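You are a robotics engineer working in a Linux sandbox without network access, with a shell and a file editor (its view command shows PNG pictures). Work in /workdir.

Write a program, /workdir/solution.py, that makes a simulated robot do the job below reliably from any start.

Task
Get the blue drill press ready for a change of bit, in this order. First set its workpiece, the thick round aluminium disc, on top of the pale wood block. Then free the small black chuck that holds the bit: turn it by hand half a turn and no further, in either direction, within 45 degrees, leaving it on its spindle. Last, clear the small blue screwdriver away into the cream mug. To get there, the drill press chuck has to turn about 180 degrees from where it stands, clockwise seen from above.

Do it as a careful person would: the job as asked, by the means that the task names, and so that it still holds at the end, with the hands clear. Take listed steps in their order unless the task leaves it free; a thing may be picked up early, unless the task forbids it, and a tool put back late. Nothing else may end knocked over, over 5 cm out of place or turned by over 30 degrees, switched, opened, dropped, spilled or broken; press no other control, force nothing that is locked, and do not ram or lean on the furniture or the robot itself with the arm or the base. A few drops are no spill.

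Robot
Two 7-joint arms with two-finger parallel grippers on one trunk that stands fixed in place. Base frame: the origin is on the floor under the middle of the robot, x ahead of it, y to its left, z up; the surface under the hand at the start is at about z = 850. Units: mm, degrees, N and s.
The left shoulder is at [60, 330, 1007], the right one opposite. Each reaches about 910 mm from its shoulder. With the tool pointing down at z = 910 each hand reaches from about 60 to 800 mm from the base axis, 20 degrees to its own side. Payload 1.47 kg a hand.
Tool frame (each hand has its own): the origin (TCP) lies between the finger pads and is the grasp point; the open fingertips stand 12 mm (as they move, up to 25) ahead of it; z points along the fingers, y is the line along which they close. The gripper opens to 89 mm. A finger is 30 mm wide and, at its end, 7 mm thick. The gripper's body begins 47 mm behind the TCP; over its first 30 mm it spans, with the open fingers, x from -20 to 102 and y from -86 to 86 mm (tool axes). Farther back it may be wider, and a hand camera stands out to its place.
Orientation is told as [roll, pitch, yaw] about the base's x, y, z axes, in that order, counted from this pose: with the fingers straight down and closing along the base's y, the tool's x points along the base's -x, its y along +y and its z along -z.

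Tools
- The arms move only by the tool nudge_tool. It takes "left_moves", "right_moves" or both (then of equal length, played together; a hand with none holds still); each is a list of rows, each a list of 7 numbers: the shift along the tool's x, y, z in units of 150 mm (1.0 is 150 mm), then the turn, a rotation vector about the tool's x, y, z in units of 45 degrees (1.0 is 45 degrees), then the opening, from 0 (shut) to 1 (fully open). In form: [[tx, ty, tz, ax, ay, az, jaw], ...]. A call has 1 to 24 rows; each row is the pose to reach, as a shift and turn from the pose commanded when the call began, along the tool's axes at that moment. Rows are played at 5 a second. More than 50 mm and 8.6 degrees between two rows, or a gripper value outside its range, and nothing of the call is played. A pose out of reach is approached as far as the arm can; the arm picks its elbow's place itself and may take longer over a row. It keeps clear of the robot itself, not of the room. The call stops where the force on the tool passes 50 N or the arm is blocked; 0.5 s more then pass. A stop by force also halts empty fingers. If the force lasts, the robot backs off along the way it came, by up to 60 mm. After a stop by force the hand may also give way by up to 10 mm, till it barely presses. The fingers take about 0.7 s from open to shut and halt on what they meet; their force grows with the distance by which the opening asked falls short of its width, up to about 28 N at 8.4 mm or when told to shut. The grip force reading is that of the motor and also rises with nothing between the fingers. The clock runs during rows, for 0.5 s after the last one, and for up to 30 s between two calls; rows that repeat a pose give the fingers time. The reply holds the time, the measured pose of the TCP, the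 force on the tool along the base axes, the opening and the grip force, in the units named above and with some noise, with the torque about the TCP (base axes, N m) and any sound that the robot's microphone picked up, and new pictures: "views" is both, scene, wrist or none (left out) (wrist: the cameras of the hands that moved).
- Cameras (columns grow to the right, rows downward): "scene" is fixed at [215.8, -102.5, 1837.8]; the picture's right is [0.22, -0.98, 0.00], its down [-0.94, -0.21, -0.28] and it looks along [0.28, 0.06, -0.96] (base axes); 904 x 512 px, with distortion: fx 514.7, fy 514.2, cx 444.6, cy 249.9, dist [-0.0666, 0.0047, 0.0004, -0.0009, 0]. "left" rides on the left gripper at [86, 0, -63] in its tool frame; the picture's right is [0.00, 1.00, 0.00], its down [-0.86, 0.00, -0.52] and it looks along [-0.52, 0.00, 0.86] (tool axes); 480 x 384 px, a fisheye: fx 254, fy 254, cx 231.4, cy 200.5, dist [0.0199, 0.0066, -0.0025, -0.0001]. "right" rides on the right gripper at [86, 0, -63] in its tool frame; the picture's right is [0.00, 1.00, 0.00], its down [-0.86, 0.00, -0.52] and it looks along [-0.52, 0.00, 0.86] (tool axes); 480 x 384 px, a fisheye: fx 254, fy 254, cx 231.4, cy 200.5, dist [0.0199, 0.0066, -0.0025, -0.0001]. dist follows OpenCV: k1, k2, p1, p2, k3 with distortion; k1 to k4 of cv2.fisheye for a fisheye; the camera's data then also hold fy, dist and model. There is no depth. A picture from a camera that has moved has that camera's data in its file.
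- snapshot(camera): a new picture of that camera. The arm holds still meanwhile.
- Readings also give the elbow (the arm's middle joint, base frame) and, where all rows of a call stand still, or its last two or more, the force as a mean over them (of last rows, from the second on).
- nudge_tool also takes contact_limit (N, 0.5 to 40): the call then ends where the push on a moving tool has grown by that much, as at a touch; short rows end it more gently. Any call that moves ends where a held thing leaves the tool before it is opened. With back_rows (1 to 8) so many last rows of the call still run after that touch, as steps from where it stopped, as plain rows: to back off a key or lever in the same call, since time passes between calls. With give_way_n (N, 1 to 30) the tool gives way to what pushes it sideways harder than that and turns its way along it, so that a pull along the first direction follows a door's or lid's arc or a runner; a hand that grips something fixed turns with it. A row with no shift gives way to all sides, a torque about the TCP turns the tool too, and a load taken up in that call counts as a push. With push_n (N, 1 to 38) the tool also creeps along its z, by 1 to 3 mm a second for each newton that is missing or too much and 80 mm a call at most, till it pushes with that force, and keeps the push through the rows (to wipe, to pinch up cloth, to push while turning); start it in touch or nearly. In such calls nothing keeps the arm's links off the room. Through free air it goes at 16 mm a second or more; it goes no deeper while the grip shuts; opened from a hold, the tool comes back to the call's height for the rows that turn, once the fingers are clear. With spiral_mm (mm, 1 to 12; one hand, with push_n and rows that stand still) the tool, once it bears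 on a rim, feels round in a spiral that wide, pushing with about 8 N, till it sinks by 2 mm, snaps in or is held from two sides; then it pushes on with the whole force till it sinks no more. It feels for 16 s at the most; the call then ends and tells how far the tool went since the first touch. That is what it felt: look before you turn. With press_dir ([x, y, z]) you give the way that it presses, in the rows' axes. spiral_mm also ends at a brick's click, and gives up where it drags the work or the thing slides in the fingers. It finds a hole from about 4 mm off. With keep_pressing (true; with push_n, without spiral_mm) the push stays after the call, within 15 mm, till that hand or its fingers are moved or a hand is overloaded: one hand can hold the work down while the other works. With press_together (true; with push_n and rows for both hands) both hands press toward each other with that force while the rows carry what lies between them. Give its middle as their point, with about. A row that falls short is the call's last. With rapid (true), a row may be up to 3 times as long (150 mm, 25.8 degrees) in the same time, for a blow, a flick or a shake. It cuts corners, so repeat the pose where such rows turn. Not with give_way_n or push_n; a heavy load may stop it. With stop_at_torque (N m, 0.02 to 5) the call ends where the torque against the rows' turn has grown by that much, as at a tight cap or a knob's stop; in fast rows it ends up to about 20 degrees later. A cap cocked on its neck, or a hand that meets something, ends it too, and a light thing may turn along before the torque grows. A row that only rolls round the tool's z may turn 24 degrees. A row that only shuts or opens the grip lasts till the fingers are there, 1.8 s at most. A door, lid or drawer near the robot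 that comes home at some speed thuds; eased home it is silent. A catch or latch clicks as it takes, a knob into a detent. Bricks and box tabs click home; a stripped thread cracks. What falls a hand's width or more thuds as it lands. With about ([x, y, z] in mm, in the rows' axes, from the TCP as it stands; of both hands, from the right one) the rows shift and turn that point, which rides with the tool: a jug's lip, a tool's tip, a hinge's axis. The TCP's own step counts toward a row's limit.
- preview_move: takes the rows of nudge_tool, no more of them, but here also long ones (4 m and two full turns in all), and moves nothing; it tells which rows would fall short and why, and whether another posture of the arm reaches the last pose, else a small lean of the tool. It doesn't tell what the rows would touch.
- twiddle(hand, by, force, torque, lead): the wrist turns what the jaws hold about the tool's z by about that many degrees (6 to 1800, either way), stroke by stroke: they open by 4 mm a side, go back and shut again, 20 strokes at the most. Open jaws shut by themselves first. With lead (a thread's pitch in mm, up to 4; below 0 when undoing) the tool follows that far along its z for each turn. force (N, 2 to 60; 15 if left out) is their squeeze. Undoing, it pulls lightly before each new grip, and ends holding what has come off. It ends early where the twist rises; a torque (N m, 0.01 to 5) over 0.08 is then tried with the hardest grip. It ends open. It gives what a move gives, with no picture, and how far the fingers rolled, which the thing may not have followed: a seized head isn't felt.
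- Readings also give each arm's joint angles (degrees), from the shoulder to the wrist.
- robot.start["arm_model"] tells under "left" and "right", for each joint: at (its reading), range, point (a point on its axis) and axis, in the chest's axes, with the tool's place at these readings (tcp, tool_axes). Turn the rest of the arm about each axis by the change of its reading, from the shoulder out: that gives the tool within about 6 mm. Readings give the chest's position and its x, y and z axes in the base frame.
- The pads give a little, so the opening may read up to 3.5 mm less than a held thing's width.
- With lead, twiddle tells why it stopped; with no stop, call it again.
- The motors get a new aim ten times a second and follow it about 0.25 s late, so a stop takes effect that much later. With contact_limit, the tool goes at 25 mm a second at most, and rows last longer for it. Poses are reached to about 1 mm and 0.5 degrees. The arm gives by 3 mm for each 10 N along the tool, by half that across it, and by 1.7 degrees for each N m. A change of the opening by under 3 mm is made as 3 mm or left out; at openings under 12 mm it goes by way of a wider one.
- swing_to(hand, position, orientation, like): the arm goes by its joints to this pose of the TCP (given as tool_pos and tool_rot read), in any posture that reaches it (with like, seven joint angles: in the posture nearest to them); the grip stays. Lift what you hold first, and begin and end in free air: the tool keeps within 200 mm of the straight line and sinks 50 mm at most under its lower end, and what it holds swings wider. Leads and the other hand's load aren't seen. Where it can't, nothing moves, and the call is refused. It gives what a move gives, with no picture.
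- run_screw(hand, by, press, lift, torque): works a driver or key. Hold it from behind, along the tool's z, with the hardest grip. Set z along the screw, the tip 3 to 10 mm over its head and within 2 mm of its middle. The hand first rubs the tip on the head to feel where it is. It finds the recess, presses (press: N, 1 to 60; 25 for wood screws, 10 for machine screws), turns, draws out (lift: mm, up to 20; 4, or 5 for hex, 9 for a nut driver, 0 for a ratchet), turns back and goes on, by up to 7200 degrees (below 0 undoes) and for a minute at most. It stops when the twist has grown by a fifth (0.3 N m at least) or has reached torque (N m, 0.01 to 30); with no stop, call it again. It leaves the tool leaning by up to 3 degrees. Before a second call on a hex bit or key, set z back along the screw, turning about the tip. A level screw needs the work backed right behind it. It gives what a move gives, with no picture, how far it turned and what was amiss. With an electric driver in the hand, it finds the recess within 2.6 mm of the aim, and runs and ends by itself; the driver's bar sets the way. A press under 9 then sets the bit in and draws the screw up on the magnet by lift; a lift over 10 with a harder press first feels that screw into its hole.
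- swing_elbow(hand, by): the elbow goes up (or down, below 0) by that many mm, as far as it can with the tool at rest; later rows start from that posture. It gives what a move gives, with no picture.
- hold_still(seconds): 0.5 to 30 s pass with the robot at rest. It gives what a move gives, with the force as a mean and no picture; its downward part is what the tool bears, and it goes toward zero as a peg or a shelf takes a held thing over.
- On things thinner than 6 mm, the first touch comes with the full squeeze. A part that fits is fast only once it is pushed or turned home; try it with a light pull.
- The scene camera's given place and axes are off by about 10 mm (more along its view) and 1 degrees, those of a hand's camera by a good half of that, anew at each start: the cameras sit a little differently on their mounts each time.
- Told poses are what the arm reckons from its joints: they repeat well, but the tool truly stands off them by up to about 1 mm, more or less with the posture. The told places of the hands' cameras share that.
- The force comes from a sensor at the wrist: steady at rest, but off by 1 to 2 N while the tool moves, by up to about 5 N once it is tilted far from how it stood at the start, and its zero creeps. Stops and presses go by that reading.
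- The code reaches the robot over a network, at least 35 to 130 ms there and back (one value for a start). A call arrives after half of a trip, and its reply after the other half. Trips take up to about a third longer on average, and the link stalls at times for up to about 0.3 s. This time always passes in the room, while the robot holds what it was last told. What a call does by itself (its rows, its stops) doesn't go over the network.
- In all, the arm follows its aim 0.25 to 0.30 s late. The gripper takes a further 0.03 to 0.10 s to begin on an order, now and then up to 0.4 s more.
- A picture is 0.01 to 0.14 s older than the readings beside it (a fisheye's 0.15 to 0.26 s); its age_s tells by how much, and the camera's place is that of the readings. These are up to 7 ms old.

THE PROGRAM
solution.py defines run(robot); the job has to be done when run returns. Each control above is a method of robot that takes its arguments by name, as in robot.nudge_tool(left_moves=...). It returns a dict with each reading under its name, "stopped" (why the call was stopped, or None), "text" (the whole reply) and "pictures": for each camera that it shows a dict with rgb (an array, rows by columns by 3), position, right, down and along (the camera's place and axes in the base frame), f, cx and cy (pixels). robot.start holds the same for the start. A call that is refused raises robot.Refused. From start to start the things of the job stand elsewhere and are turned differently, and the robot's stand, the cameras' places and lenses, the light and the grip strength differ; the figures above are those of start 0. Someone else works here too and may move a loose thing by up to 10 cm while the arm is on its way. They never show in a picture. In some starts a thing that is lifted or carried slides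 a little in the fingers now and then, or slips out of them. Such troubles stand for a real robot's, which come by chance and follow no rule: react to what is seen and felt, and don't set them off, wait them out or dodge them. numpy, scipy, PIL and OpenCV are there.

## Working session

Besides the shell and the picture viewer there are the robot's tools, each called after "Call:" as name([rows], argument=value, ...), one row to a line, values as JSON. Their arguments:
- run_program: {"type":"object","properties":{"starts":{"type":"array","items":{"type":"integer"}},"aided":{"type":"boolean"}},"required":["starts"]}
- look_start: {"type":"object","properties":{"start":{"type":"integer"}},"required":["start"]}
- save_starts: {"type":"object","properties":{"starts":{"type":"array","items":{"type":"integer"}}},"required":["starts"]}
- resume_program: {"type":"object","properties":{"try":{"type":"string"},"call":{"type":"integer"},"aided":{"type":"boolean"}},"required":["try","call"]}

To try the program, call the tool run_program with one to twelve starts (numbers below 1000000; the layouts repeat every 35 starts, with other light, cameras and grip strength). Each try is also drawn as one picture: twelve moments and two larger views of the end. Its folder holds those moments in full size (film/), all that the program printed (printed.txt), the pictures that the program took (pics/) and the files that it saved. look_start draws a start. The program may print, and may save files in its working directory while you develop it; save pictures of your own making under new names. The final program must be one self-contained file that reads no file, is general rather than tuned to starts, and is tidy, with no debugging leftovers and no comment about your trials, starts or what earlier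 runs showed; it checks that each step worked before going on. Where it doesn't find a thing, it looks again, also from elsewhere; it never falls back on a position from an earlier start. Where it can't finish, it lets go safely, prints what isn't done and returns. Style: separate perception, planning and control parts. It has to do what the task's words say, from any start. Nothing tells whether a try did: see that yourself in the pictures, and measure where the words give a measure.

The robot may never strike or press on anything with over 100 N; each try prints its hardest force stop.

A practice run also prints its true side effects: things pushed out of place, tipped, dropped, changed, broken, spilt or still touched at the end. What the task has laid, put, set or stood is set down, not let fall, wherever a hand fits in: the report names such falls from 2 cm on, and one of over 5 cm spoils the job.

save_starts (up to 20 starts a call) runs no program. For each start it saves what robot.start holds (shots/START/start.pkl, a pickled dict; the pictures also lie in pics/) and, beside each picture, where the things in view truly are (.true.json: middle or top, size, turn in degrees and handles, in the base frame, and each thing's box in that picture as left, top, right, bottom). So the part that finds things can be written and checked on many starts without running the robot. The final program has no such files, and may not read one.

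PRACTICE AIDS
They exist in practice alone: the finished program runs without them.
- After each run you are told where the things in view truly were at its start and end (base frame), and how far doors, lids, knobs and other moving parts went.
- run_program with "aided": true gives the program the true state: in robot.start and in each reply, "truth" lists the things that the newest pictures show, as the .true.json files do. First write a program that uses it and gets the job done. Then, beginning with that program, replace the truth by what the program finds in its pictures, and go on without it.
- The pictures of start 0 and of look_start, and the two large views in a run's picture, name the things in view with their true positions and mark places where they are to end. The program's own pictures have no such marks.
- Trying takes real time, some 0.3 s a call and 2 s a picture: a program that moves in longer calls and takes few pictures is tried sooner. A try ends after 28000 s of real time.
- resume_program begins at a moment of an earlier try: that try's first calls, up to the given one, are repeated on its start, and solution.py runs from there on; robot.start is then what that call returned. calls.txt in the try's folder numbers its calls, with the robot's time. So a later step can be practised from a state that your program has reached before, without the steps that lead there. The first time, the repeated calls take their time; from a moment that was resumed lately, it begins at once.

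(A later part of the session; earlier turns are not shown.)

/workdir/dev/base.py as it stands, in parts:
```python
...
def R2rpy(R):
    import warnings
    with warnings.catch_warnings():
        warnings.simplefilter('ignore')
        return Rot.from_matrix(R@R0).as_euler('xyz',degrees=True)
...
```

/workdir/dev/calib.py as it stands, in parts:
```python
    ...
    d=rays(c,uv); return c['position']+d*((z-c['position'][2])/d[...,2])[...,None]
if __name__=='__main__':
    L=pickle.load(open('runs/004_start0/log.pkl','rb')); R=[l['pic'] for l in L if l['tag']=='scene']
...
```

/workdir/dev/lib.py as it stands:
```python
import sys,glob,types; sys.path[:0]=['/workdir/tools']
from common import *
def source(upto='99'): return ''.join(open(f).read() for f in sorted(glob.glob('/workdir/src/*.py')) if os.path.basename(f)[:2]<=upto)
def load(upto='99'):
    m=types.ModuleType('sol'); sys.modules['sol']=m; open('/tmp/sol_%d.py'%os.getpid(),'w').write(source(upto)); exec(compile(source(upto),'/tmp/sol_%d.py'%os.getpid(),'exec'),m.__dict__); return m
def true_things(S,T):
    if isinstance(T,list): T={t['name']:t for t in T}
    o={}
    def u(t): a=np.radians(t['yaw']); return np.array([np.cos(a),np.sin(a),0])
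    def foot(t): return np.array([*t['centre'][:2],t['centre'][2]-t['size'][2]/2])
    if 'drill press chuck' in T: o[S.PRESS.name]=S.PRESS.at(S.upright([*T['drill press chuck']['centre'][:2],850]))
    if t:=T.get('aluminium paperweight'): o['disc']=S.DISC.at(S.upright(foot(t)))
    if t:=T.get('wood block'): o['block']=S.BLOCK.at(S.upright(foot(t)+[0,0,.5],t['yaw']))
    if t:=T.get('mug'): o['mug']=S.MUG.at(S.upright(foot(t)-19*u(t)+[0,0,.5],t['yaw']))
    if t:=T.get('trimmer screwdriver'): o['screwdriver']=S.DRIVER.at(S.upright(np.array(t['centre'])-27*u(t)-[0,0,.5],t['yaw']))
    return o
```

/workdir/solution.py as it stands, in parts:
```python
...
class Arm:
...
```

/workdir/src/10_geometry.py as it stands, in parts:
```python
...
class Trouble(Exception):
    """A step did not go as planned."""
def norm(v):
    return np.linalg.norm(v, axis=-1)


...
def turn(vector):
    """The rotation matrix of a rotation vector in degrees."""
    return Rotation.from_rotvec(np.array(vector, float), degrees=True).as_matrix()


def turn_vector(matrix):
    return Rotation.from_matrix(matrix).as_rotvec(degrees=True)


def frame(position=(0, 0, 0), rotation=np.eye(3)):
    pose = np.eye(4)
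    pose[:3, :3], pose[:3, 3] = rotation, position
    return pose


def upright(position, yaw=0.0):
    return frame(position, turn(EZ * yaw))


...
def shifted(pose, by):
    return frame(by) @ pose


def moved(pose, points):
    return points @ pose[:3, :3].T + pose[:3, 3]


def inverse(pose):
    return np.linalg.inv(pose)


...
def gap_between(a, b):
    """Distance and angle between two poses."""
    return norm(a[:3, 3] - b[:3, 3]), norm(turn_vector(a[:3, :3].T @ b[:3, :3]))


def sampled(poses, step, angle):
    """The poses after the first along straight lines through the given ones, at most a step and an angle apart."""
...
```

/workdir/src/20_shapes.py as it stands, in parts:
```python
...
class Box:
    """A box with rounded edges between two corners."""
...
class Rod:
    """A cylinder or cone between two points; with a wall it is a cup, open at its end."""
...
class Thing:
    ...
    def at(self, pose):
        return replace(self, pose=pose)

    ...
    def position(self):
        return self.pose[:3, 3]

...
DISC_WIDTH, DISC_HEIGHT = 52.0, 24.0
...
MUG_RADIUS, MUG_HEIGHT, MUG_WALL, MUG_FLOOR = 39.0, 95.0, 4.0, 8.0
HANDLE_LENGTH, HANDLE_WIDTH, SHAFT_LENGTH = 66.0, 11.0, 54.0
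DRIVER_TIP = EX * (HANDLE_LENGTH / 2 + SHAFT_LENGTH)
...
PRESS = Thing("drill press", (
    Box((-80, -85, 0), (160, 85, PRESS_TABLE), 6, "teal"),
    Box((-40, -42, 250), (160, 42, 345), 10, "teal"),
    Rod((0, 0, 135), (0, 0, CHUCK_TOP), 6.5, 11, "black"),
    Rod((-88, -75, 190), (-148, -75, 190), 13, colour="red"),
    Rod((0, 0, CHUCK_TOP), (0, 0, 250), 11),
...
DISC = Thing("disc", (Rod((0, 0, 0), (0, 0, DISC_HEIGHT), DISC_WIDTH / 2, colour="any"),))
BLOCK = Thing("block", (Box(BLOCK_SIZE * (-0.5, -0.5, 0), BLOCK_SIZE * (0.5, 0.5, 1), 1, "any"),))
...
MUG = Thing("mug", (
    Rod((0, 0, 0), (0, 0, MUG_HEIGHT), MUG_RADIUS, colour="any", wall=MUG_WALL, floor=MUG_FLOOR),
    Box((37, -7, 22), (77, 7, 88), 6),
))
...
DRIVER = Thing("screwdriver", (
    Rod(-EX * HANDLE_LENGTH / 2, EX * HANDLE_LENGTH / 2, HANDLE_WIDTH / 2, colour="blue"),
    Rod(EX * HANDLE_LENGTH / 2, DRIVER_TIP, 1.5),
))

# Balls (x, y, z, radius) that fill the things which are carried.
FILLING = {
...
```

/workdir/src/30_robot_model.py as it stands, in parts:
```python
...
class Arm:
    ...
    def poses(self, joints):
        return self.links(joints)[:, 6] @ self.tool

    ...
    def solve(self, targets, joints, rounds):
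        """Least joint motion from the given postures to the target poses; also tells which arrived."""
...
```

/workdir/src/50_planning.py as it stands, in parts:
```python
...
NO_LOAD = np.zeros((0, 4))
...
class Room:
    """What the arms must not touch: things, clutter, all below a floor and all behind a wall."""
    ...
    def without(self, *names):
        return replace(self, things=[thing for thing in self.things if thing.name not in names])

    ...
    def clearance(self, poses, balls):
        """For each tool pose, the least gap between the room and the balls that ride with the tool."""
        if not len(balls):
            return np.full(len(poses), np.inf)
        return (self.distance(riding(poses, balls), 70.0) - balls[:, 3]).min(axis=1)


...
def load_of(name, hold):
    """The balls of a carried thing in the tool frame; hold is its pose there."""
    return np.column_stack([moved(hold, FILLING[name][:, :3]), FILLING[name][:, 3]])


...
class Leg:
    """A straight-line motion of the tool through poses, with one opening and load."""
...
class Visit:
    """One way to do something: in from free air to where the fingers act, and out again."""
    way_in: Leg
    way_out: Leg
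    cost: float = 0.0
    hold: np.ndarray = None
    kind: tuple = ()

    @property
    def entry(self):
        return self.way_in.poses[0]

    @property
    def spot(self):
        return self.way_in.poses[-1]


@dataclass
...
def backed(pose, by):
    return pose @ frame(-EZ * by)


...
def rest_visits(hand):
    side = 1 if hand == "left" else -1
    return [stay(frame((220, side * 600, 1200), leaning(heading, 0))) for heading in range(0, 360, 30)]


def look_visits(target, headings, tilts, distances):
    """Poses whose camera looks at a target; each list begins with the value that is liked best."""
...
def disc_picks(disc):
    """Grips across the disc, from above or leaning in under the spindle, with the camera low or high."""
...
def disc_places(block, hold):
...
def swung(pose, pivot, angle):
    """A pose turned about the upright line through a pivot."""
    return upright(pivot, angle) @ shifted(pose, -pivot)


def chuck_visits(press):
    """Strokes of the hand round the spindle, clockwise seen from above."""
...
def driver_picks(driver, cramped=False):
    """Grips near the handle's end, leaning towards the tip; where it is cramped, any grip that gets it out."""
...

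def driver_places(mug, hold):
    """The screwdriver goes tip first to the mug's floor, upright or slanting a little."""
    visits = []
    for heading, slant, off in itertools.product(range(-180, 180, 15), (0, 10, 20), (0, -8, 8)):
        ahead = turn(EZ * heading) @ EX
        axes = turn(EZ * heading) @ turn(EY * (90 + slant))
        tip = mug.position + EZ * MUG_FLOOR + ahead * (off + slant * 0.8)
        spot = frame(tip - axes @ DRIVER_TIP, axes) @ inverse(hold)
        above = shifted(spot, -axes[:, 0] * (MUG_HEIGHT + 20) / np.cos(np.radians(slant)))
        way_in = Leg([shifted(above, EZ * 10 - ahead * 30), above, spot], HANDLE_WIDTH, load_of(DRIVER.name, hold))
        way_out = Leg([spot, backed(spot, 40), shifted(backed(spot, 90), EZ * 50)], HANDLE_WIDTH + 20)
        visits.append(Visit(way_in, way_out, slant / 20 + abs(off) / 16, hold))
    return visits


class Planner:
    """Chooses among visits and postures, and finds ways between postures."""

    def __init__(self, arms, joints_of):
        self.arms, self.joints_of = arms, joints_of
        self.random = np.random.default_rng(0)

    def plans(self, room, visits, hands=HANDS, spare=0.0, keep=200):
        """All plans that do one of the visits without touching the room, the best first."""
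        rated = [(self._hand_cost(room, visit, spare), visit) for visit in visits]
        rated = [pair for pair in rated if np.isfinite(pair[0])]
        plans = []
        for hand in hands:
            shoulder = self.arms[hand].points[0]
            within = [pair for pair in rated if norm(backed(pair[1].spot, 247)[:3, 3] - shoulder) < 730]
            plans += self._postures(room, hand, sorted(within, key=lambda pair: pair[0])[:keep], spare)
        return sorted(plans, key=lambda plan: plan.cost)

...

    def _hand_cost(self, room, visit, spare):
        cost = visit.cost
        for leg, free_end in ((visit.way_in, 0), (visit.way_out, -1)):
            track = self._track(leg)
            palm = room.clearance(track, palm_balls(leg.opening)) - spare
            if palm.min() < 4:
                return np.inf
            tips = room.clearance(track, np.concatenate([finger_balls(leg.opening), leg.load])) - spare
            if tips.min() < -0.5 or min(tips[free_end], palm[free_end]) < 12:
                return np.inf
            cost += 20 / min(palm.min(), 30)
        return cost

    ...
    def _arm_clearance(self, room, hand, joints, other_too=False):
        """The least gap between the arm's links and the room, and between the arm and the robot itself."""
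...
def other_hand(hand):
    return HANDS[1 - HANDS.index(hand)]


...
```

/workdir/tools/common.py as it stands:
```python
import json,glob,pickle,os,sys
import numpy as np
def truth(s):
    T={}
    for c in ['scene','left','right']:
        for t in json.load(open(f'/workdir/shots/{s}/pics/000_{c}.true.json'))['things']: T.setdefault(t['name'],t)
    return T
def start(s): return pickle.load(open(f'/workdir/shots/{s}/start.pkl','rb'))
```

View /workdir/out/m.png

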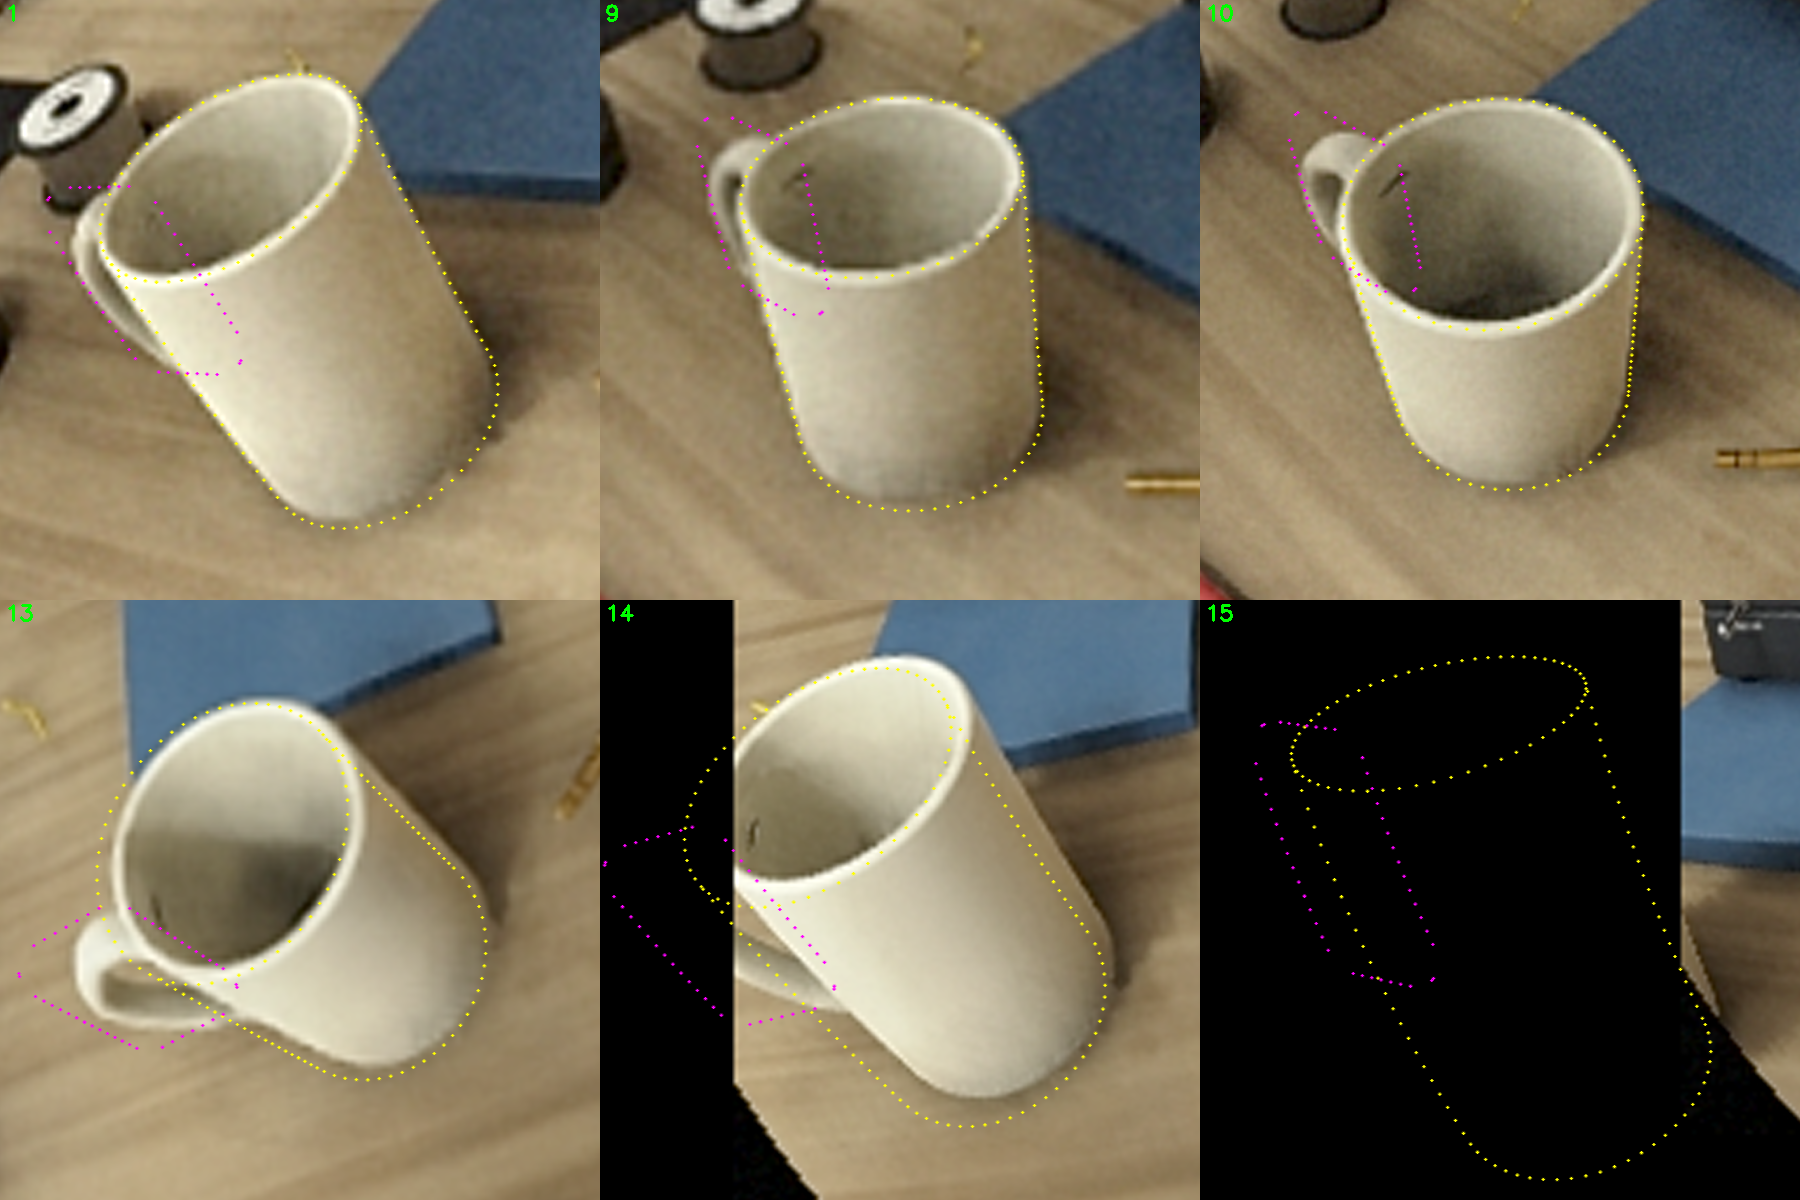

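View /workdir/out/b.png

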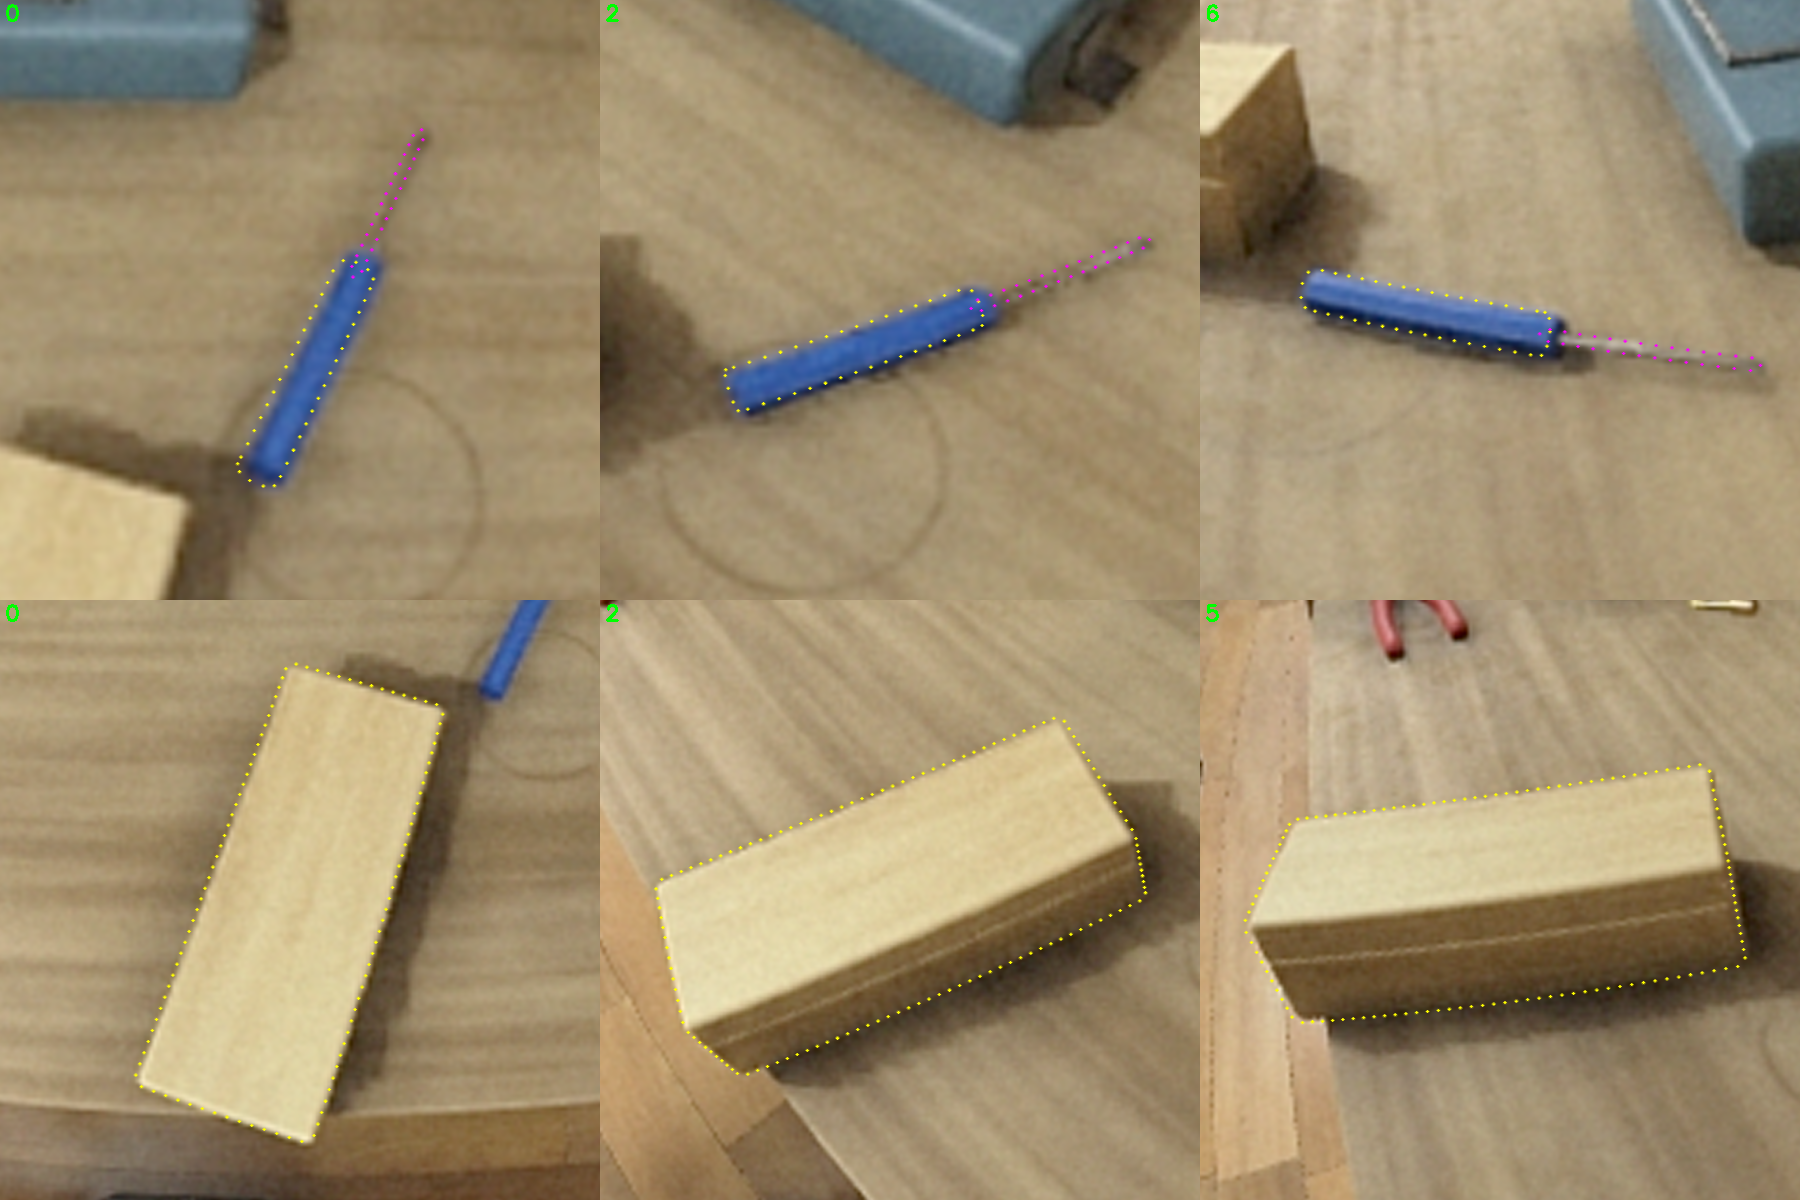

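```bash
cd /workdir && python3 - <<'E'
import re
p='src/20_shapes.py'; s=open(p).read()
s=s.replace("HANDLE_LENGTH, HANDLE_WIDTH, SHAFT_LENGTH = 66.0, 11.0, 54.0","HANDLE_LENGTH, HANDLE_WIDTH, SHAFT_LENGTH = 69.0, 11.0, 51.0")
open(p,'w').write(s)
p='dev/lib.py'; s=open(p).read(); s=s.replace("-27*u(t)","-25.5*u(t)"); open(p,'w').write(s)
p='src/50_planning.py'; s=open(p).read()
a=s.index("def driver_places"); b=s.index("class Planner")
s=s[:a]+'''def driver_places(mug, hold):
    """The screwdriver goes tip first to the mug's floor, upright or slanting a little."""
    visits = []
    for heading, slant, off in itertools.product(range(-180, 180, 15), (-10, 0, 10, 20), (0, -8, 8)):
        ahead = turn(EZ * heading) @ EX
        axes = turn(EZ * heading) @ turn(EY * (90 + slant)) @ turn(EX * 180)
        tip = mug.position + EZ * MUG_FLOOR + ahead * (off - slant * 0.8)
        spot = frame(tip - axes @ DRIVER_TIP, axes) @ inverse(hold)
        above = shifted(spot, -axes[:, 0] * (MUG_HEIGHT + 15) / np.cos(np.radians(slant)))
        way_in = Leg([shifted(above, EZ * 10 - ahead * 70), above, spot @ frame(-hold[:3, 0] * 14), spot],
                     HANDLE_WIDTH, load_of(DRIVER.name, hold))
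        way_out = Leg([spot, backed(spot, 40), shifted(backed(spot, 90), EZ * 50)], HANDLE_WIDTH + 20)
        visits.append(Visit(way_in, way_out, abs(slant - 5) / 20 + abs(off) / 16, hold))
    return visits


'''+s[b:]
s=s.replace('''    @property
    def spot(self):
        return self.way_in.poses[-1]
''','''    @property
    def spot(self):
        return self.way_in.poses[-1]

    def carried(self, motion):
        """The same visit after its object has made a motion."""
        way_in, way_out = (replace(leg, poses=[motion @ pose for pose in leg.poses]) for leg in (self.way_in, self.way_out))
        return replace(self, way_in=way_in, way_out=way_out)
''')
s=s.replace("self._hand_cost(","self.hand_cost(").replace("def _hand_cost(self, room, visit, spare):\n",'def hand_cost(self, room, visit, spare):\n        """What a visit costs the hand alone; infinite where it would touch the room."""\n')
open(p,'w').write(s)
E
cat > src/60_control.py <<'E'
# ======================================================================================================================
# Control
# ======================================================================================================================

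ROW_SHIFT, ROW_TURN, MAX_ROWS = 150.0, 45.0, 24


class Body:
    """The robot's controls and its latest readings."""

    def __init__(self, robot):
        self.robot, self.readings = robot, dict(robot.start)
        self.arms = {hand: Arm(robot.start, hand) for hand in HANDS}
        self.jaws = {hand: min(1.0, self.opening(hand) / FULL_OPENING) for hand in HANDS}
        self.at_rest = True

    def pose(self, hand):
        angles = self.readings[f"{hand}_tool_rot"]
        axes = Rotation.from_euler("xyz", angles, degrees=True).as_matrix() @ FINGERS_DOWN
        return frame(self.readings[f"{hand}_tool_pos"], axes)

    def joints(self, hand):
        return np.array(self.readings[f"{hand}_joint angles"], float)

    def opening(self, hand):
        return self.readings[f"{hand}_opening"]

    def force(self, hand):
        self.settle()
        return np.array(self.readings[f"{hand}_force"], float)

    def _call(self, control, **arguments):
        try:
            reply = getattr(self.robot, control)(**arguments)
        except self.robot.Refused as refusal:
            raise Trouble(f"{control} was refused: {refusal}") from refusal
        self.readings.update(reply)
        self.at_rest = control in ("hold_still", "snapshot")
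        return reply

    def settle(self):
        if not self.at_rest:
            self._call("hold_still", seconds=0.5)

    def picture(self, camera):
        self.settle()
        return self._call("snapshot", camera=camera)["pictures"][camera]

    def set_jaw(self, hand, opening):
        """Opens or shuts the fingers, and tells the opening that they come to."""
        jaw = float(np.clip(opening / FULL_OPENING, 0, 1))
        if jaw != self.jaws[hand]:
            self.jaws[hand] = jaw
            self._call("nudge_tool", **{f"{hand}_moves": [[0, 0, 0, 0, 0, 0, jaw]] * 2})
        return self.opening(hand)

    def glide(self, hand, poses, step=20.0, angle=6.0, touch=None):
        """Takes the tool through poses along straight lines; tells why it stopped early, if it did."""
        remaining = sampled([self.pose(hand), *poses], step, angle)
        limit = {"contact_limit": touch} if touch else {}
        while remaining:
            batch, remaining = inverse(self.pose(hand)) @ remaining[:MAX_ROWS], remaining[MAX_ROWS:]
            rows = [[*(pose[:3, 3] / ROW_SHIFT).tolist(), *(turn_vector(pose[:3, :3]) / ROW_TURN).tolist(), self.jaws[hand]]
                    for pose in batch]
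            stopped = self._call("nudge_tool", **{f"{hand}_moves": rows}, **limit)["stopped"]
            if stopped:
                return stopped
        return None

    def reach(self, hand, poses, **manner):
        """A glide that has to arrive."""
        stopped = self.glide(hand, poses, **manner)
        distance, angle = gap_between(self.pose(hand), poses[-1])
        if distance > 5 or angle > 4:
            raise Trouble(f"the {hand} hand fell {distance:.0f} mm and {angle:.0f} degrees short ({stopped})")

    def swing(self, hand, postures):
        """Takes the arm through postures, in pieces short enough for it to keep to the straight joint motion."""
        for before, after in zip(postures, postures[1:]):
            count = int(np.ceil(np.abs(after - before).max() / 45))
            for joints in np.linspace(before, after, count + 1)[1:]:
                pose = self.arms[hand].poses(joints)[0]
                with warnings.catch_warnings(action="ignore"):
                    angles = Rotation.from_matrix(pose[:3, :3] @ FINGERS_DOWN).as_euler("xyz", degrees=True)
                stopped = self._call("swing_to", hand=hand, position=pose[:3, 3].tolist(), orientation=angles.tolist(),
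                                     like=joints.tolist())["stopped"]
                if stopped or np.abs(self.joints(hand) - joints).max() > 15:
                    raise Trouble(f"the {hand} arm left its way ({stopped})")


E
cat > src/70_job.py <<'E'
# ======================================================================================================================
# The job
# ======================================================================================================================

HALF_TURN = 178.0
WIDTHS = {DISC.name: DISC_WIDTH, DRIVER.name: HANDLE_WIDTH}


@dataclass
class Held:
    hand: str
    name: str
    hold: np.ndarray


class Job:
    def __init__(self, robot):
        self.body = Body(robot)
        self.scene = Scene(self.body)
        self.planner = Planner(self.body.arms, self.body.joints)
        self.held = None
        self.parked = set()
        self.way_back = {}
        self.turned = 0.0

    def run(self):
        steps = [("find the things", self.survey),
                 ("set the disc on the block", self.move_disc),
                 ("turn the chuck half a turn", self.turn_chuck),
                 ("put the screwdriver into the mug", self.stow_driver)]
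        while steps and self.persist(steps[0][1]):
            steps.pop(0)
        self.persist(self.finish)
        print("Not done: " + "; ".join(words for words, _ in steps) if steps else "Done.")

    def persist(self, step, tries=8):
        """Repeats a step from free air until it has worked."""
        for _ in range(tries):
            try:
                self.back_out()
                step()
                return True
            except Trouble as trouble:
                print(f"{step.__name__}: {trouble}")
        return False

    # ---- Getting about ----

    def room(self, *left_out):
        return self.scene.room().without(*left_out, *([self.held.name] if self.held else []))

    def load(self, hand):
        return load_of(self.held.name, self.held.hold) if self.held and self.held.hand == hand else NO_LOAD

    def travel(self, plans, room=None):
        """Takes the arm to the entry of the best plan that it can get to."""
        for plan in plans[:12]:
            hand = plan.hand
            if not len(self.load(hand)):
                self.body.set_jaw(hand, plan.visit.way_in.opening)
            route = self.planner.route(room or self.room(), hand, self.body.joints(hand), plan.first,
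                                       self.body.opening(hand), self.load(hand))
            if route is not None:
                self.parked.discard(hand)
                self.body.swing(hand, route)
                return plan
        raise Trouble("no clear way")

    def park(self, hand, room=None):
        if hand not in self.parked:
            self.travel(self.planner.plans(room or self.room(), rest_visits(hand), [hand]), room)
            self.parked.add(hand)

    def enter(self, plans):
        """Clears the other arm away and goes to a plan's entry."""
        if not plans:
            raise Trouble("no way to reach it")
        self.park(other_hand(plans[0].hand))
        return self.travel([plan for plan in plans if plan.hand == plans[0].hand])

    def approach(self, plan, name, left_out, stages):
        """Follows the way in, looking anew before each stage and going along with small changes of the thing's place."""
        hand, visit, planned_for = plan.hand, plan.visit, self.scene.things[name]
        for stage in range(1, stages + 1):
            if stage < 3:
                self.scene.look([hand], name, self.held)
                motion = self.scene.things[name].pose @ inverse(planned_for.pose)
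                visit = plan.visit.carried(motion)
                distance, angle = gap_between(visit.spot, plan.visit.spot)
                if distance > 15 or angle > 12 or not np.isfinite(self.planner.hand_cost(self.room(*left_out), visit, -1.5)):
                    raise Trouble(f"the {name} or something near it has moved")
            self.way_back[hand] = visit.way_in.poses[:stage][::-1]
            near = stage == len(visit.way_in.poses) - 1
            self.body.reach(hand, [visit.way_in.poses[stage]], step=5 if near else 15, touch=8 if near or self.held else None)
        return visit

    def leave(self, hand, visit):
        self.way_back[hand] = visit.way_out.poses[1:]
        self.body.reach(hand, visit.way_out.poses[1:], step=12)
        del self.way_back[hand]

    def back_out(self):
        """Returns the hands to free air after a trouble."""
        self.check_grip(complain=False)
        for hand in list(self.way_back):
            self.body.glide(hand, self.way_back.pop(hand), step=12, touch=25)

    def check_grip(self, complain=True):
        if self.held and self.body.opening(self.held.hand) < WIDTHS[self.held.name] * 0.35:
            name, self.held = self.held.name, None
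            self.scene.things.pop(name, None)
            if complain:
                raise Trouble(f"the {name} slipped out")

    # ---- Looking ----

    def survey(self):
        self.scene.first_look()
        room = self.scene.unknown_room()
        for hand in HANDS[::-1]:
            self.park(other_hand(hand), room)
            for target, headings, tilts in survey_targets(hand):
                visits = look_visits(moved(self.scene.press.pose, target), headings, tilts, (400, 440, 480, 540))
                self.travel(self.planner.plans(room, visits, [hand], spare=15), room)
                self.scene.add_views([hand])
        self.scene.take_stock()

    def find(self, *names):
        for name in names:
            if name not in self.scene.things:
                self.scene.look(["scene"], name, self.held)

    # ---- Picking and placing ----

    def choose(self, name, picks, places):
        """The pick plans whose hold also allows a placing, the cheapest pair first."""
        room, pairs = self.room(name), {}
        plans = self.planner.plans(room, picks)
        for plan in plans:
            key = (plan.hand, plan.visit.kind)
            if key not in pairs and sum(map(np.isfinite, pairs.values())) < 5:
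                after = self.planner.plans(room, places(plan.visit.hold), [plan.hand])
                pairs[key] = min((place.cost + (travel(plan.last, place.first) - travel(self.body.joints(plan.hand), place.first)) / 2
                                  for place in after), default=np.inf)
        plans = [replace(plan, cost=plan.cost + pairs.get((plan.hand, plan.visit.kind), np.inf)) for plan in plans]
        return sorted((plan for plan in plans if np.isfinite(plan.cost)), key=lambda plan: plan.cost)

    def pick(self, name, plans):
        plan = self.enter(plans)
        hand = plan.hand
        visit = self.approach(plan, name, [name], len(plan.visit.way_in.poses) - 1)
        width = self.body.set_jaw(hand, 0)
        if not -5 < width - WIDTHS[name] < 3:
            self.body.set_jaw(hand, visit.way_in.opening)
            raise Trouble(f"the fingers closed to {width:.0f} mm at the {name}")
        self.held = Held(hand, name, inverse(self.body.pose(hand)) @ visit.spot @ visit.hold)
        self.leave(hand, visit)
        self.check_grip()

    def place(self, target, places):
        hand, name = self.held.hand, self.held.name
        plan = self.enter(self.planner.plans(self.room(), places(self.held.hold), [hand]))
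        self.check_grip()
        visit = self.approach(plan, target, [], len(plan.visit.way_in.poses) - 2)
        self.check_grip()
        self.way_back[hand] = visit.way_in.poses[:-1][::-1]
        if not self.body.glide(hand, [shifted(visit.spot, -EZ * 10)], step=1.5, touch=4):
            raise Trouble(f"the {name} found no support")
        self.check_grip()
        self.scene.things[name] = SHAPES[name].at(self.body.pose(hand) @ self.held.hold)
        visit = visit.carried(frame(self.body.pose(hand)[:3, 3] - visit.spot[:3, 3]))
        self.body.set_jaw(hand, visit.way_out.opening)
        self.held = None
        self.leave(hand, visit)
        return hand

    # ---- The steps ----

    def move_disc(self):
        self.find(BLOCK.name, *([] if self.held else [DISC.name]))

        def places(hold):
            return disc_places(self.scene.things[BLOCK.name], hold)

        if not self.held:
            self.pick(DISC.name, self.choose(DISC.name, disc_picks(self.scene.things[DISC.name]), places))
        hand = self.place(BLOCK.name, places)
        self.scene.look([hand, "scene"], DISC.name, None)

    def turn_chuck(self):
        press = self.scene.press
        plan = self.enter(self.planner.plans(self.room(), chuck_visits(press)))
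        hand, (stroke,) = plan.hand, plan.visit.kind
        visit = self.approach(plan, PRESS.name, [], 2)
        pivot, grip = self.scene.press.position, visit.spot
        while self.turned < HALF_TURN - 5:
            left = HALF_TURN - self.turned
            angle = left / np.ceil(left / stroke)
            self.body.reach(hand, [grip])
            free = self.body.force(hand)
            width = self.body.set_jaw(hand, 0)
            push = (self.body.force(hand) - free) @ grip[:3, :3]
            before = self.body.pose(hand)
            stopped = self.body.glide(hand, [swung(grip, pivot, -share * angle) for share in np.linspace(0, 1, 9)[1:]])
            print(f"stroke w={width} push={push.round(1)} end={((self.body.force(hand) - free) @ self.body.pose(hand)[:3, :3]).round(1)} tq={self.body.readings[hand + '_wrist_torque']} {stopped}")
            self.turned -= turn_vector(self.body.pose(hand)[:3, :3] @ before[:3, :3].T)[2]
            self.body.set_jaw(hand, visit.way_in.opening)
        end = self.body.pose(hand)
        self.way_back[hand] = [backed(end, 45), backed(end, 120)]
        self.back_out()

    def stow_driver(self):
        self.find(MUG.name, *([] if self.held else [DRIVER.name]))

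        def places(hold):
            return driver_places(self.scene.things[MUG.name], hold)

        if not self.held:
            self.pick(DRIVER.name, self.choose(DRIVER.name, driver_picks(self.scene.things[DRIVER.name]), places))
        hand = self.place(MUG.name, places)
        self.scene.look([hand, "scene"], MUG.name, None)

    def finish(self):
        for hand in HANDS:
            self.park(hand)


def survey_targets(hand):
    """What a hand's camera looks at to begin with: points in the press's frame, headings and tilts."""
    if hand == "right":
        return [(np.array([-170.0, -50, 0]), (20, 35, 5, 50, -10), (0, 10)),
                (np.array([-50.0, 0, 70]), (45, 30, 60), (25, 15, 35)),
                (np.array([-50.0, 20, 70]), (-15, -25, -5), (30, 20, 40))]
    return [(np.array([-150.0, 220, 0]), (-20, -35, -5, -50, 10), (0, 10)),
            (np.array([-50.0, 60, 70]), (-45, -30, -60), (25, 15, 35)),
            (np.array([-30.0, 230, 70]), (15, 25, 5), (25, 15, 35))]


def run(robot):
    Job(robot).run()
E
python3 - <<'E'
p='/workdir/src/20_shapes.py'; s=open(p).read()
s=s.replace("# Balls (x, y, z, radius) that fill the things which","SHAPES = {thing.name: thing for thing in (DISC, BLOCK, MUG, DRIVER)}\n\n# Balls (x, y, z, radius) that fill the things which")
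open(p,'w').write(s)
E
cat > dev/log.py <<'E'

# ---------------- development only ----------------
import pickle as _pickle
_LOG=[]
_call0=Body._call
def _call(self,control,**a):
    import sys
    r=_call0(self,control,**a)
    f=sys._getframe(1); st=[]
    while f and len(st)<8: st.append(f.f_code.co_name); f=f.f_back
    pics={k:{**{x:y for x,y in v.items() if x!='rgb'},'png':cv2.imencode('.png',v['rgb'])[1]} for k,v in (r.get('pictures') or {}).items()} if control=='snapshot' else {}
    _LOG.append(dict(control=control,args=a,stack=st,pics=pics,held=_JOB[0].held and (_JOB[0].held.hand,_JOB[0].held.name,_JOB[0].held.hold.copy()),things={k:v.pose.copy() for k,v in _JOB[0].scene.things.items()},r={k:v for k,v in self.readings.items() if k not in('pictures','arm_model')}))
    if r.get('stopped') and 'place' not in st[:3]: print('  stop',len(_LOG),st[1:3],r['stopped'][:90])
    return r
Body._call=_call
_JOB=[]
def run(robot):
    job=Job(robot); _JOB.append(job)
    try: job.run()
    finally: _pickle.dump(dict(start=dict(robot.start),log=_LOG),open('log.pkl','wb'))
E
cat > dev/aided.py <<'E'

def _true(T):
    T={t['name']:t for t in T}; o={}
    def u(t): a=np.radians(t['yaw']); return np.array([np.cos(a),np.sin(a),0])
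    def foot(t): return np.array([*t['centre'][:2],t['centre'][2]-t['size'][2]/2])
    if 'drill press chuck' in T: o[PRESS.name]=PRESS.at(upright([*T['drill press chuck']['centre'][:2],850]))
    if t:=T.get('aluminium paperweight'): o['disc']=DISC.at(upright(np.array(t['centre'])-[0,0,12]))
    if t:=T.get('wood block'): o['block']=BLOCK.at(upright([*t['centre'][:2],850],t['yaw']))
    if t:=T.get('mug'): o['mug']=MUG.at(upright(np.array([*t['centre'][:2],850])-19*u(t),t['yaw']))
    if t:=T.get('trimmer screwdriver'): o['screwdriver']=DRIVER.at(upright(np.array(t['centre'])-25.5*u(t)-[0,0,.5],t['yaw']))
    return o
class Scene:
    def __init__(s,body): s.body=body; s.things={}
    @property
    def press(s): return s.things[PRESS.name]
    def _up(s):
        for k,v in _true(s.body.readings['truth']).items():
            if k in s.things and norm(v.position-s.things[k].position)>6 and not(_JOB[0].held and _JOB[0].held.name==k): print('  moved',k,(v.position-s.things[k].position).round(),len(_LOG))
            s.things[k]=v
    def first_look(s):
        s._up()
        if PRESS.name not in s.things: s.things[PRESS.name]=PRESS.at(upright([760,-80,850])); print('no press')
    def add_views(s,cams):
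        for c in cams: s.body.picture(c); s._up()
    def take_stock(s): s.add_views(['scene'])
    def look(s,cams,name,held):
        s.add_views(list(dict.fromkeys(cams+['scene'])))
        if name not in s.things: raise Trouble('not seen '+name)
    def unknown_room(s):
        p=s.press
        return Room([p,Thing('unknown',(Box((-380,-600,0),(300,900,110)),Box((-50,-600,0),(300,900,330))),p.pose)],850,p.position[0]+130)
    def room(s):
        p=s.press
        stand=Thing('stand',(Box((70,245,0),(220,400,110)),Rod((0,330,80),(0,330,280),22),Box((0,320,230),(150,340,260))),p.pose)
        return Room(list(s.things.values())+[stand],850,p.position[0]+130)
E
cat > dev/build.sh <<'E'
cd /workdir
case $1 in
 aided) cat src/[1235]*.py src/[67]*.py dev/aided.py dev/log.py > solution.py;;
 log) cat src/*.py dev/log.py > solution.py;;
 final) cat src/*.py > solution.py;;
esac
python3 -m py_compile solution.py && wc -l solution.py
E
bash dev/build.sh aided
```

```text
1141 solution.py
```

Call:
run_program(starts=[0], aided=true)

```text
start 0: the program ran to its end; ended at 0 s after 0 calls; force stops 0; side effects: none; picture: runs/005_start0/film.png
truly, at the start (base frame, mm): aluminium paperweight middle [690.0, -130.0, 897.0], turned 90.0 degrees; wood block middle [406.0, -131.0, 871.0], turned 162.0 degrees; drill press chuck middle [690.0, -130.0, 1002.0], turned to 0.0 degrees (shut 0.0, open 360.0); trimmer screwdriver middle [547.0, -237.0, 856.0], turned -29.0 degrees; mug middle [544.0, 200.0, 897.0], turned 97.0 degrees; drill press power switch middle [639.0, -130.0, 1142.0], turned to -24.0 degrees (shut -24.0, open 24.0); pliers middle [407.0, 232.0, 858.0], turned 95.0 degrees; drill press feed handle middle [652.0, -159.0,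 1060.0], slid to -0.0 (shut 0.0, open 52.0); jack adapter middle [579.0, 95.0, 854.0], turned 127.0 degrees; brass tip cleaner middle [530.0, 390.0, 870.0], turned 90.0 degrees
truly, at the end (base frame, mm): aluminium paperweight middle [690.0, -130.0, 897.0], turned 90.0 degrees; wood block middle [406.0, -131.0, 871.0], turned 162.0 degrees; drill press chuck middle [690.0, -130.0, 1002.0], turned to 0.0 degrees (shut 0.0, open 360.0); trimmer screwdriver middle [547.0, -237.0, 856.0], turned -29.0 degrees; mug middle [544.0, 200.0, 897.0], turned 97.0 degrees; drill press power switch middle [639.0, -130.0, 1142.0], turned to -24.0 degrees (shut -24.0, open 24.0); pliers middle [407.0, 232.0, 858.0], turned 95.0 degrees; drill press feed handle middle [652.0, -159.0, 1060.0], slid to -0.0 (shut 0.0, open 52.0); jack adapter middle [579.0, 95.0, 854.0], turned 127.0 degrees; brass tip cleaner middle [530.0, 390.0, 870.0], turned 90.0 degrees
truly, parts that move: drill press chuck turns from 0 (shut) to 360 (open) degrees: 0 at the start, 0 to 0 on the way, 0 at the end; drill press power switch turns from -24 (shut) to 24 (open) degrees: -24 at the start, -24 to -24 on the way, -24 at the end; drill press feed handle slides from 0 (shut) to 52 (open) mm: -0 at the start, -0 to -0 on the way, -0 at the end
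survey: no clear way
survey: no clear way
survey: no clear way
survey: no clear way
survey: no clear way
survey: no clear way
survey: no clear way
survey: no clear way
finish: no clear way
finish: no clear way
finish: no clear way
finish: no clear way
finish: no clear way
finish: no clear way
finish: no clear way
finish: no clear way
Not done: find the things; set the disc on the block; turn the chuck half a turn; put the screwdriver into the mug
```

```bash
cd /workdir && cat > dev/mock.py <<'E'
from lib import *; import time,copy
from base import R2rpy,rpy2R
np.set_printoptions(precision=1,suppress=True,linewidth=200)
def loadsrc(src):
    m=types.ModuleType('sol'); sys.modules['sol']=m; f='/tmp/sol_%d.py'%os.getpid(); open(f,'w').write(src); exec(compile(src,f,'exec'),m.__dict__); return m
def aided():
    fs=[f for f in sorted(glob.glob('/workdir/src/*.py')) if os.path.basename(f)[0]!='4']+['/workdir/dev/aided.py']
    return loadsrc(''.join(open(f).read() for f in fs)+'\n_JOB=[];_LOG=[]\n')
class Mock:
    class Refused(Exception): pass
    def __init__(s,S,n):
        s.S=S; st=start(n); s.T=true_things(S,truth(n)); s.arms={h:S.Arm(st,h) for h in S.HANDS}; s.q={h:np.array(st[h+'_joint angles']) for h in S.HANDS}
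        s.open={h:88.8 for h in S.HANDS}; s.held={}; s.t=0; s.calls=0; s.pics=0; s.start={**st,**s.reply()}
        S._true=lambda T:dict(s.T)
    def pose(s,h): return s.arms[h].poses(s.q[h])[0]
    def reply(s,stopped=None):
        r=dict(stopped=stopped,time=s.t,truth=[],pictures={c:None for c in('left','right','scene')}); s.calls+=1
        for h in s.q:
            P=s.pose(h); r.update({h+'_tool_pos':P[:3,3],h+'_tool_rot':R2rpy(P[:3,:3]),h+'_joint angles':s.q[h].copy(),h+'_opening':s.open[h],h+'_force':[0,0,0],h+'_wrist_torque':[0,0,0]})
            if h in s.held: n,hold=s.held[h]; s.T[n]=s.T[n].at(P@hold)
        return r
    def hold_still(s,seconds): s.t+=seconds; return s.reply()
    def snapshot(s,camera): s.pics+=1; return s.reply()
    def swing_to(s,hand,position,orientation,like): s.t+=.7+abs(np.array(like)-s.q[hand]).max()/50; s.q[hand]=np.array(like); return s.reply()
    def nudge_tool(s,contact_limit=None,**k):
        S=s.S; (key,rows),=k.items(); h=key[:-6]; P=s.pose(h); prev=np.zeros(6); s.t+=.5
        for r in rows:
            r=np.array(r); assert np.linalg.norm(r[:3]-prev[:3])*150<=50 and np.linalg.norm(r[3:6]-prev[3:6])*45<=8.6; prev=r; s.t+=.2
            G=P@S.frame(r[:3]*150,S.turn(r[3:6]*45)); s.q[h]=s.arms[h].solve(G[None],s.q[h][None],10)[0][0]; w=r[6]*88.8
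            if w==0:
                for n,W in (('disc',52),('screwdriver',11),('drill press',21)):
                    if s.T[n].distance(S.moved(G,np.array([[x,0,z] for x in(-12,0,12) for z in (0,10,20)]))).min()<1:
                        w=W-1
                        if n!='drill press' and h not in s.held: s.held[h]=(n,S.inverse(G)@s.T[n].pose)
                        break
            elif h in s.held:
                s.reply(); n,_=s.held.pop(h)
            s.open[h]=w
            if contact_limit==4 and h in s.held:
                n,hold=s.held[h]; L=S.load_of(n,hold); room=S.Room([t for m,t in s.T.items() if m!=n],850,9999)
                if room.clearance(G[None],L)[0]<1.9: return s.reply('touch')
        return s.reply()
if __name__=='__main__':
    S=aided(); quiet=lambda *a:None if str(a[0]).startswith('stroke') else print('   ',*a); S.print=quiet
    for n in map(int,sys.argv[1:]):
        m=Mock(S,n); t=time.time(); print('==',n); J=S.Job(m); S._JOB[:]=[J]; J.run()
        print('    calls',m.calls,'pics',m.pics,'sim',round(m.t),'cpu',round(time.time()-t),'turned',round(J.turned),flush=True)
E
export OMP_NUM_THREADS=1; cat > /tmp/t.py <<'E'
import sys; sys.path.insert(0,'/workdir/dev')
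from mock import *
S=aided(); m=Mock(S,0); J=S.Job(m); S._JOB[:]=[J]; J.scene.first_look(); room=J.scene.unknown_room()
P=J.planner
for h in S.HANDS:
    pl=P.plans(room,S.rest_visits(h),[h]); print(h,len(pl),[p.first for p in pl[:3]])
    q=J.body.joints(h); print(P._arm_clearance(room,h,q[None],True),P._arm_clearance(room,h,q[None]))
    if pl: print(P._arm_clearance(room,h,np.linspace(q,pl[0].first,10),True))
E
python3 /tmp/t.py
```

```text
left 96 [array([  25.9,  -48. ,  -39.9,   99.3,  -32.4,  117. , -139.5]), array([  18.9,  -44. ,  -39.3,  100. ,  -28.8,  113.9, -114.2]), array([ 11. , -40. , -37.7, 100.6, -24.9, 111. , -89.1])]
[32.] [32.]
[32. 32. 32. 32. 32. 32. 32. 32. 32. 32.]
right 97 [array([  46.7,  -61.1,  -37.2,   96.6,  -43.3,  129.6, -124.4]), array([  38. ,  -55.6,  -39.2,   97.8,  -38.8,  123.8, -100.9]), array([  54.7,  -66. ,  -34.3,   95.4,  -47.2,  135.4, -148.4])]
[32.] [32.]
[32. 32. 32. 32. 32. 32. 32. 32. 32. 32.]
```

```bash
cd /workdir && export OMP_NUM_THREADS=1; sed -i 's/riding(poses, balls), 70.0)/riding(poses, balls), 75.0)/' src/50_planning.py; (python3 dev/mock.py $(seq 0 17) > out/p1a.txt 2>&1 & python3 dev/mock.py $(seq 18 34) > out/p1b.txt 2>&1; wait); cat out/p1a.txt out/p1b.txt | uniq -c | awk '{$1=($1>1?$1"x":"")} /==/{printf "\n"} {printf "%s |",$0}'
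```

```text
Still running in the background as job /tmp/bash_jobs.1000/ca96bf72bdc2 (pid 1938).
```

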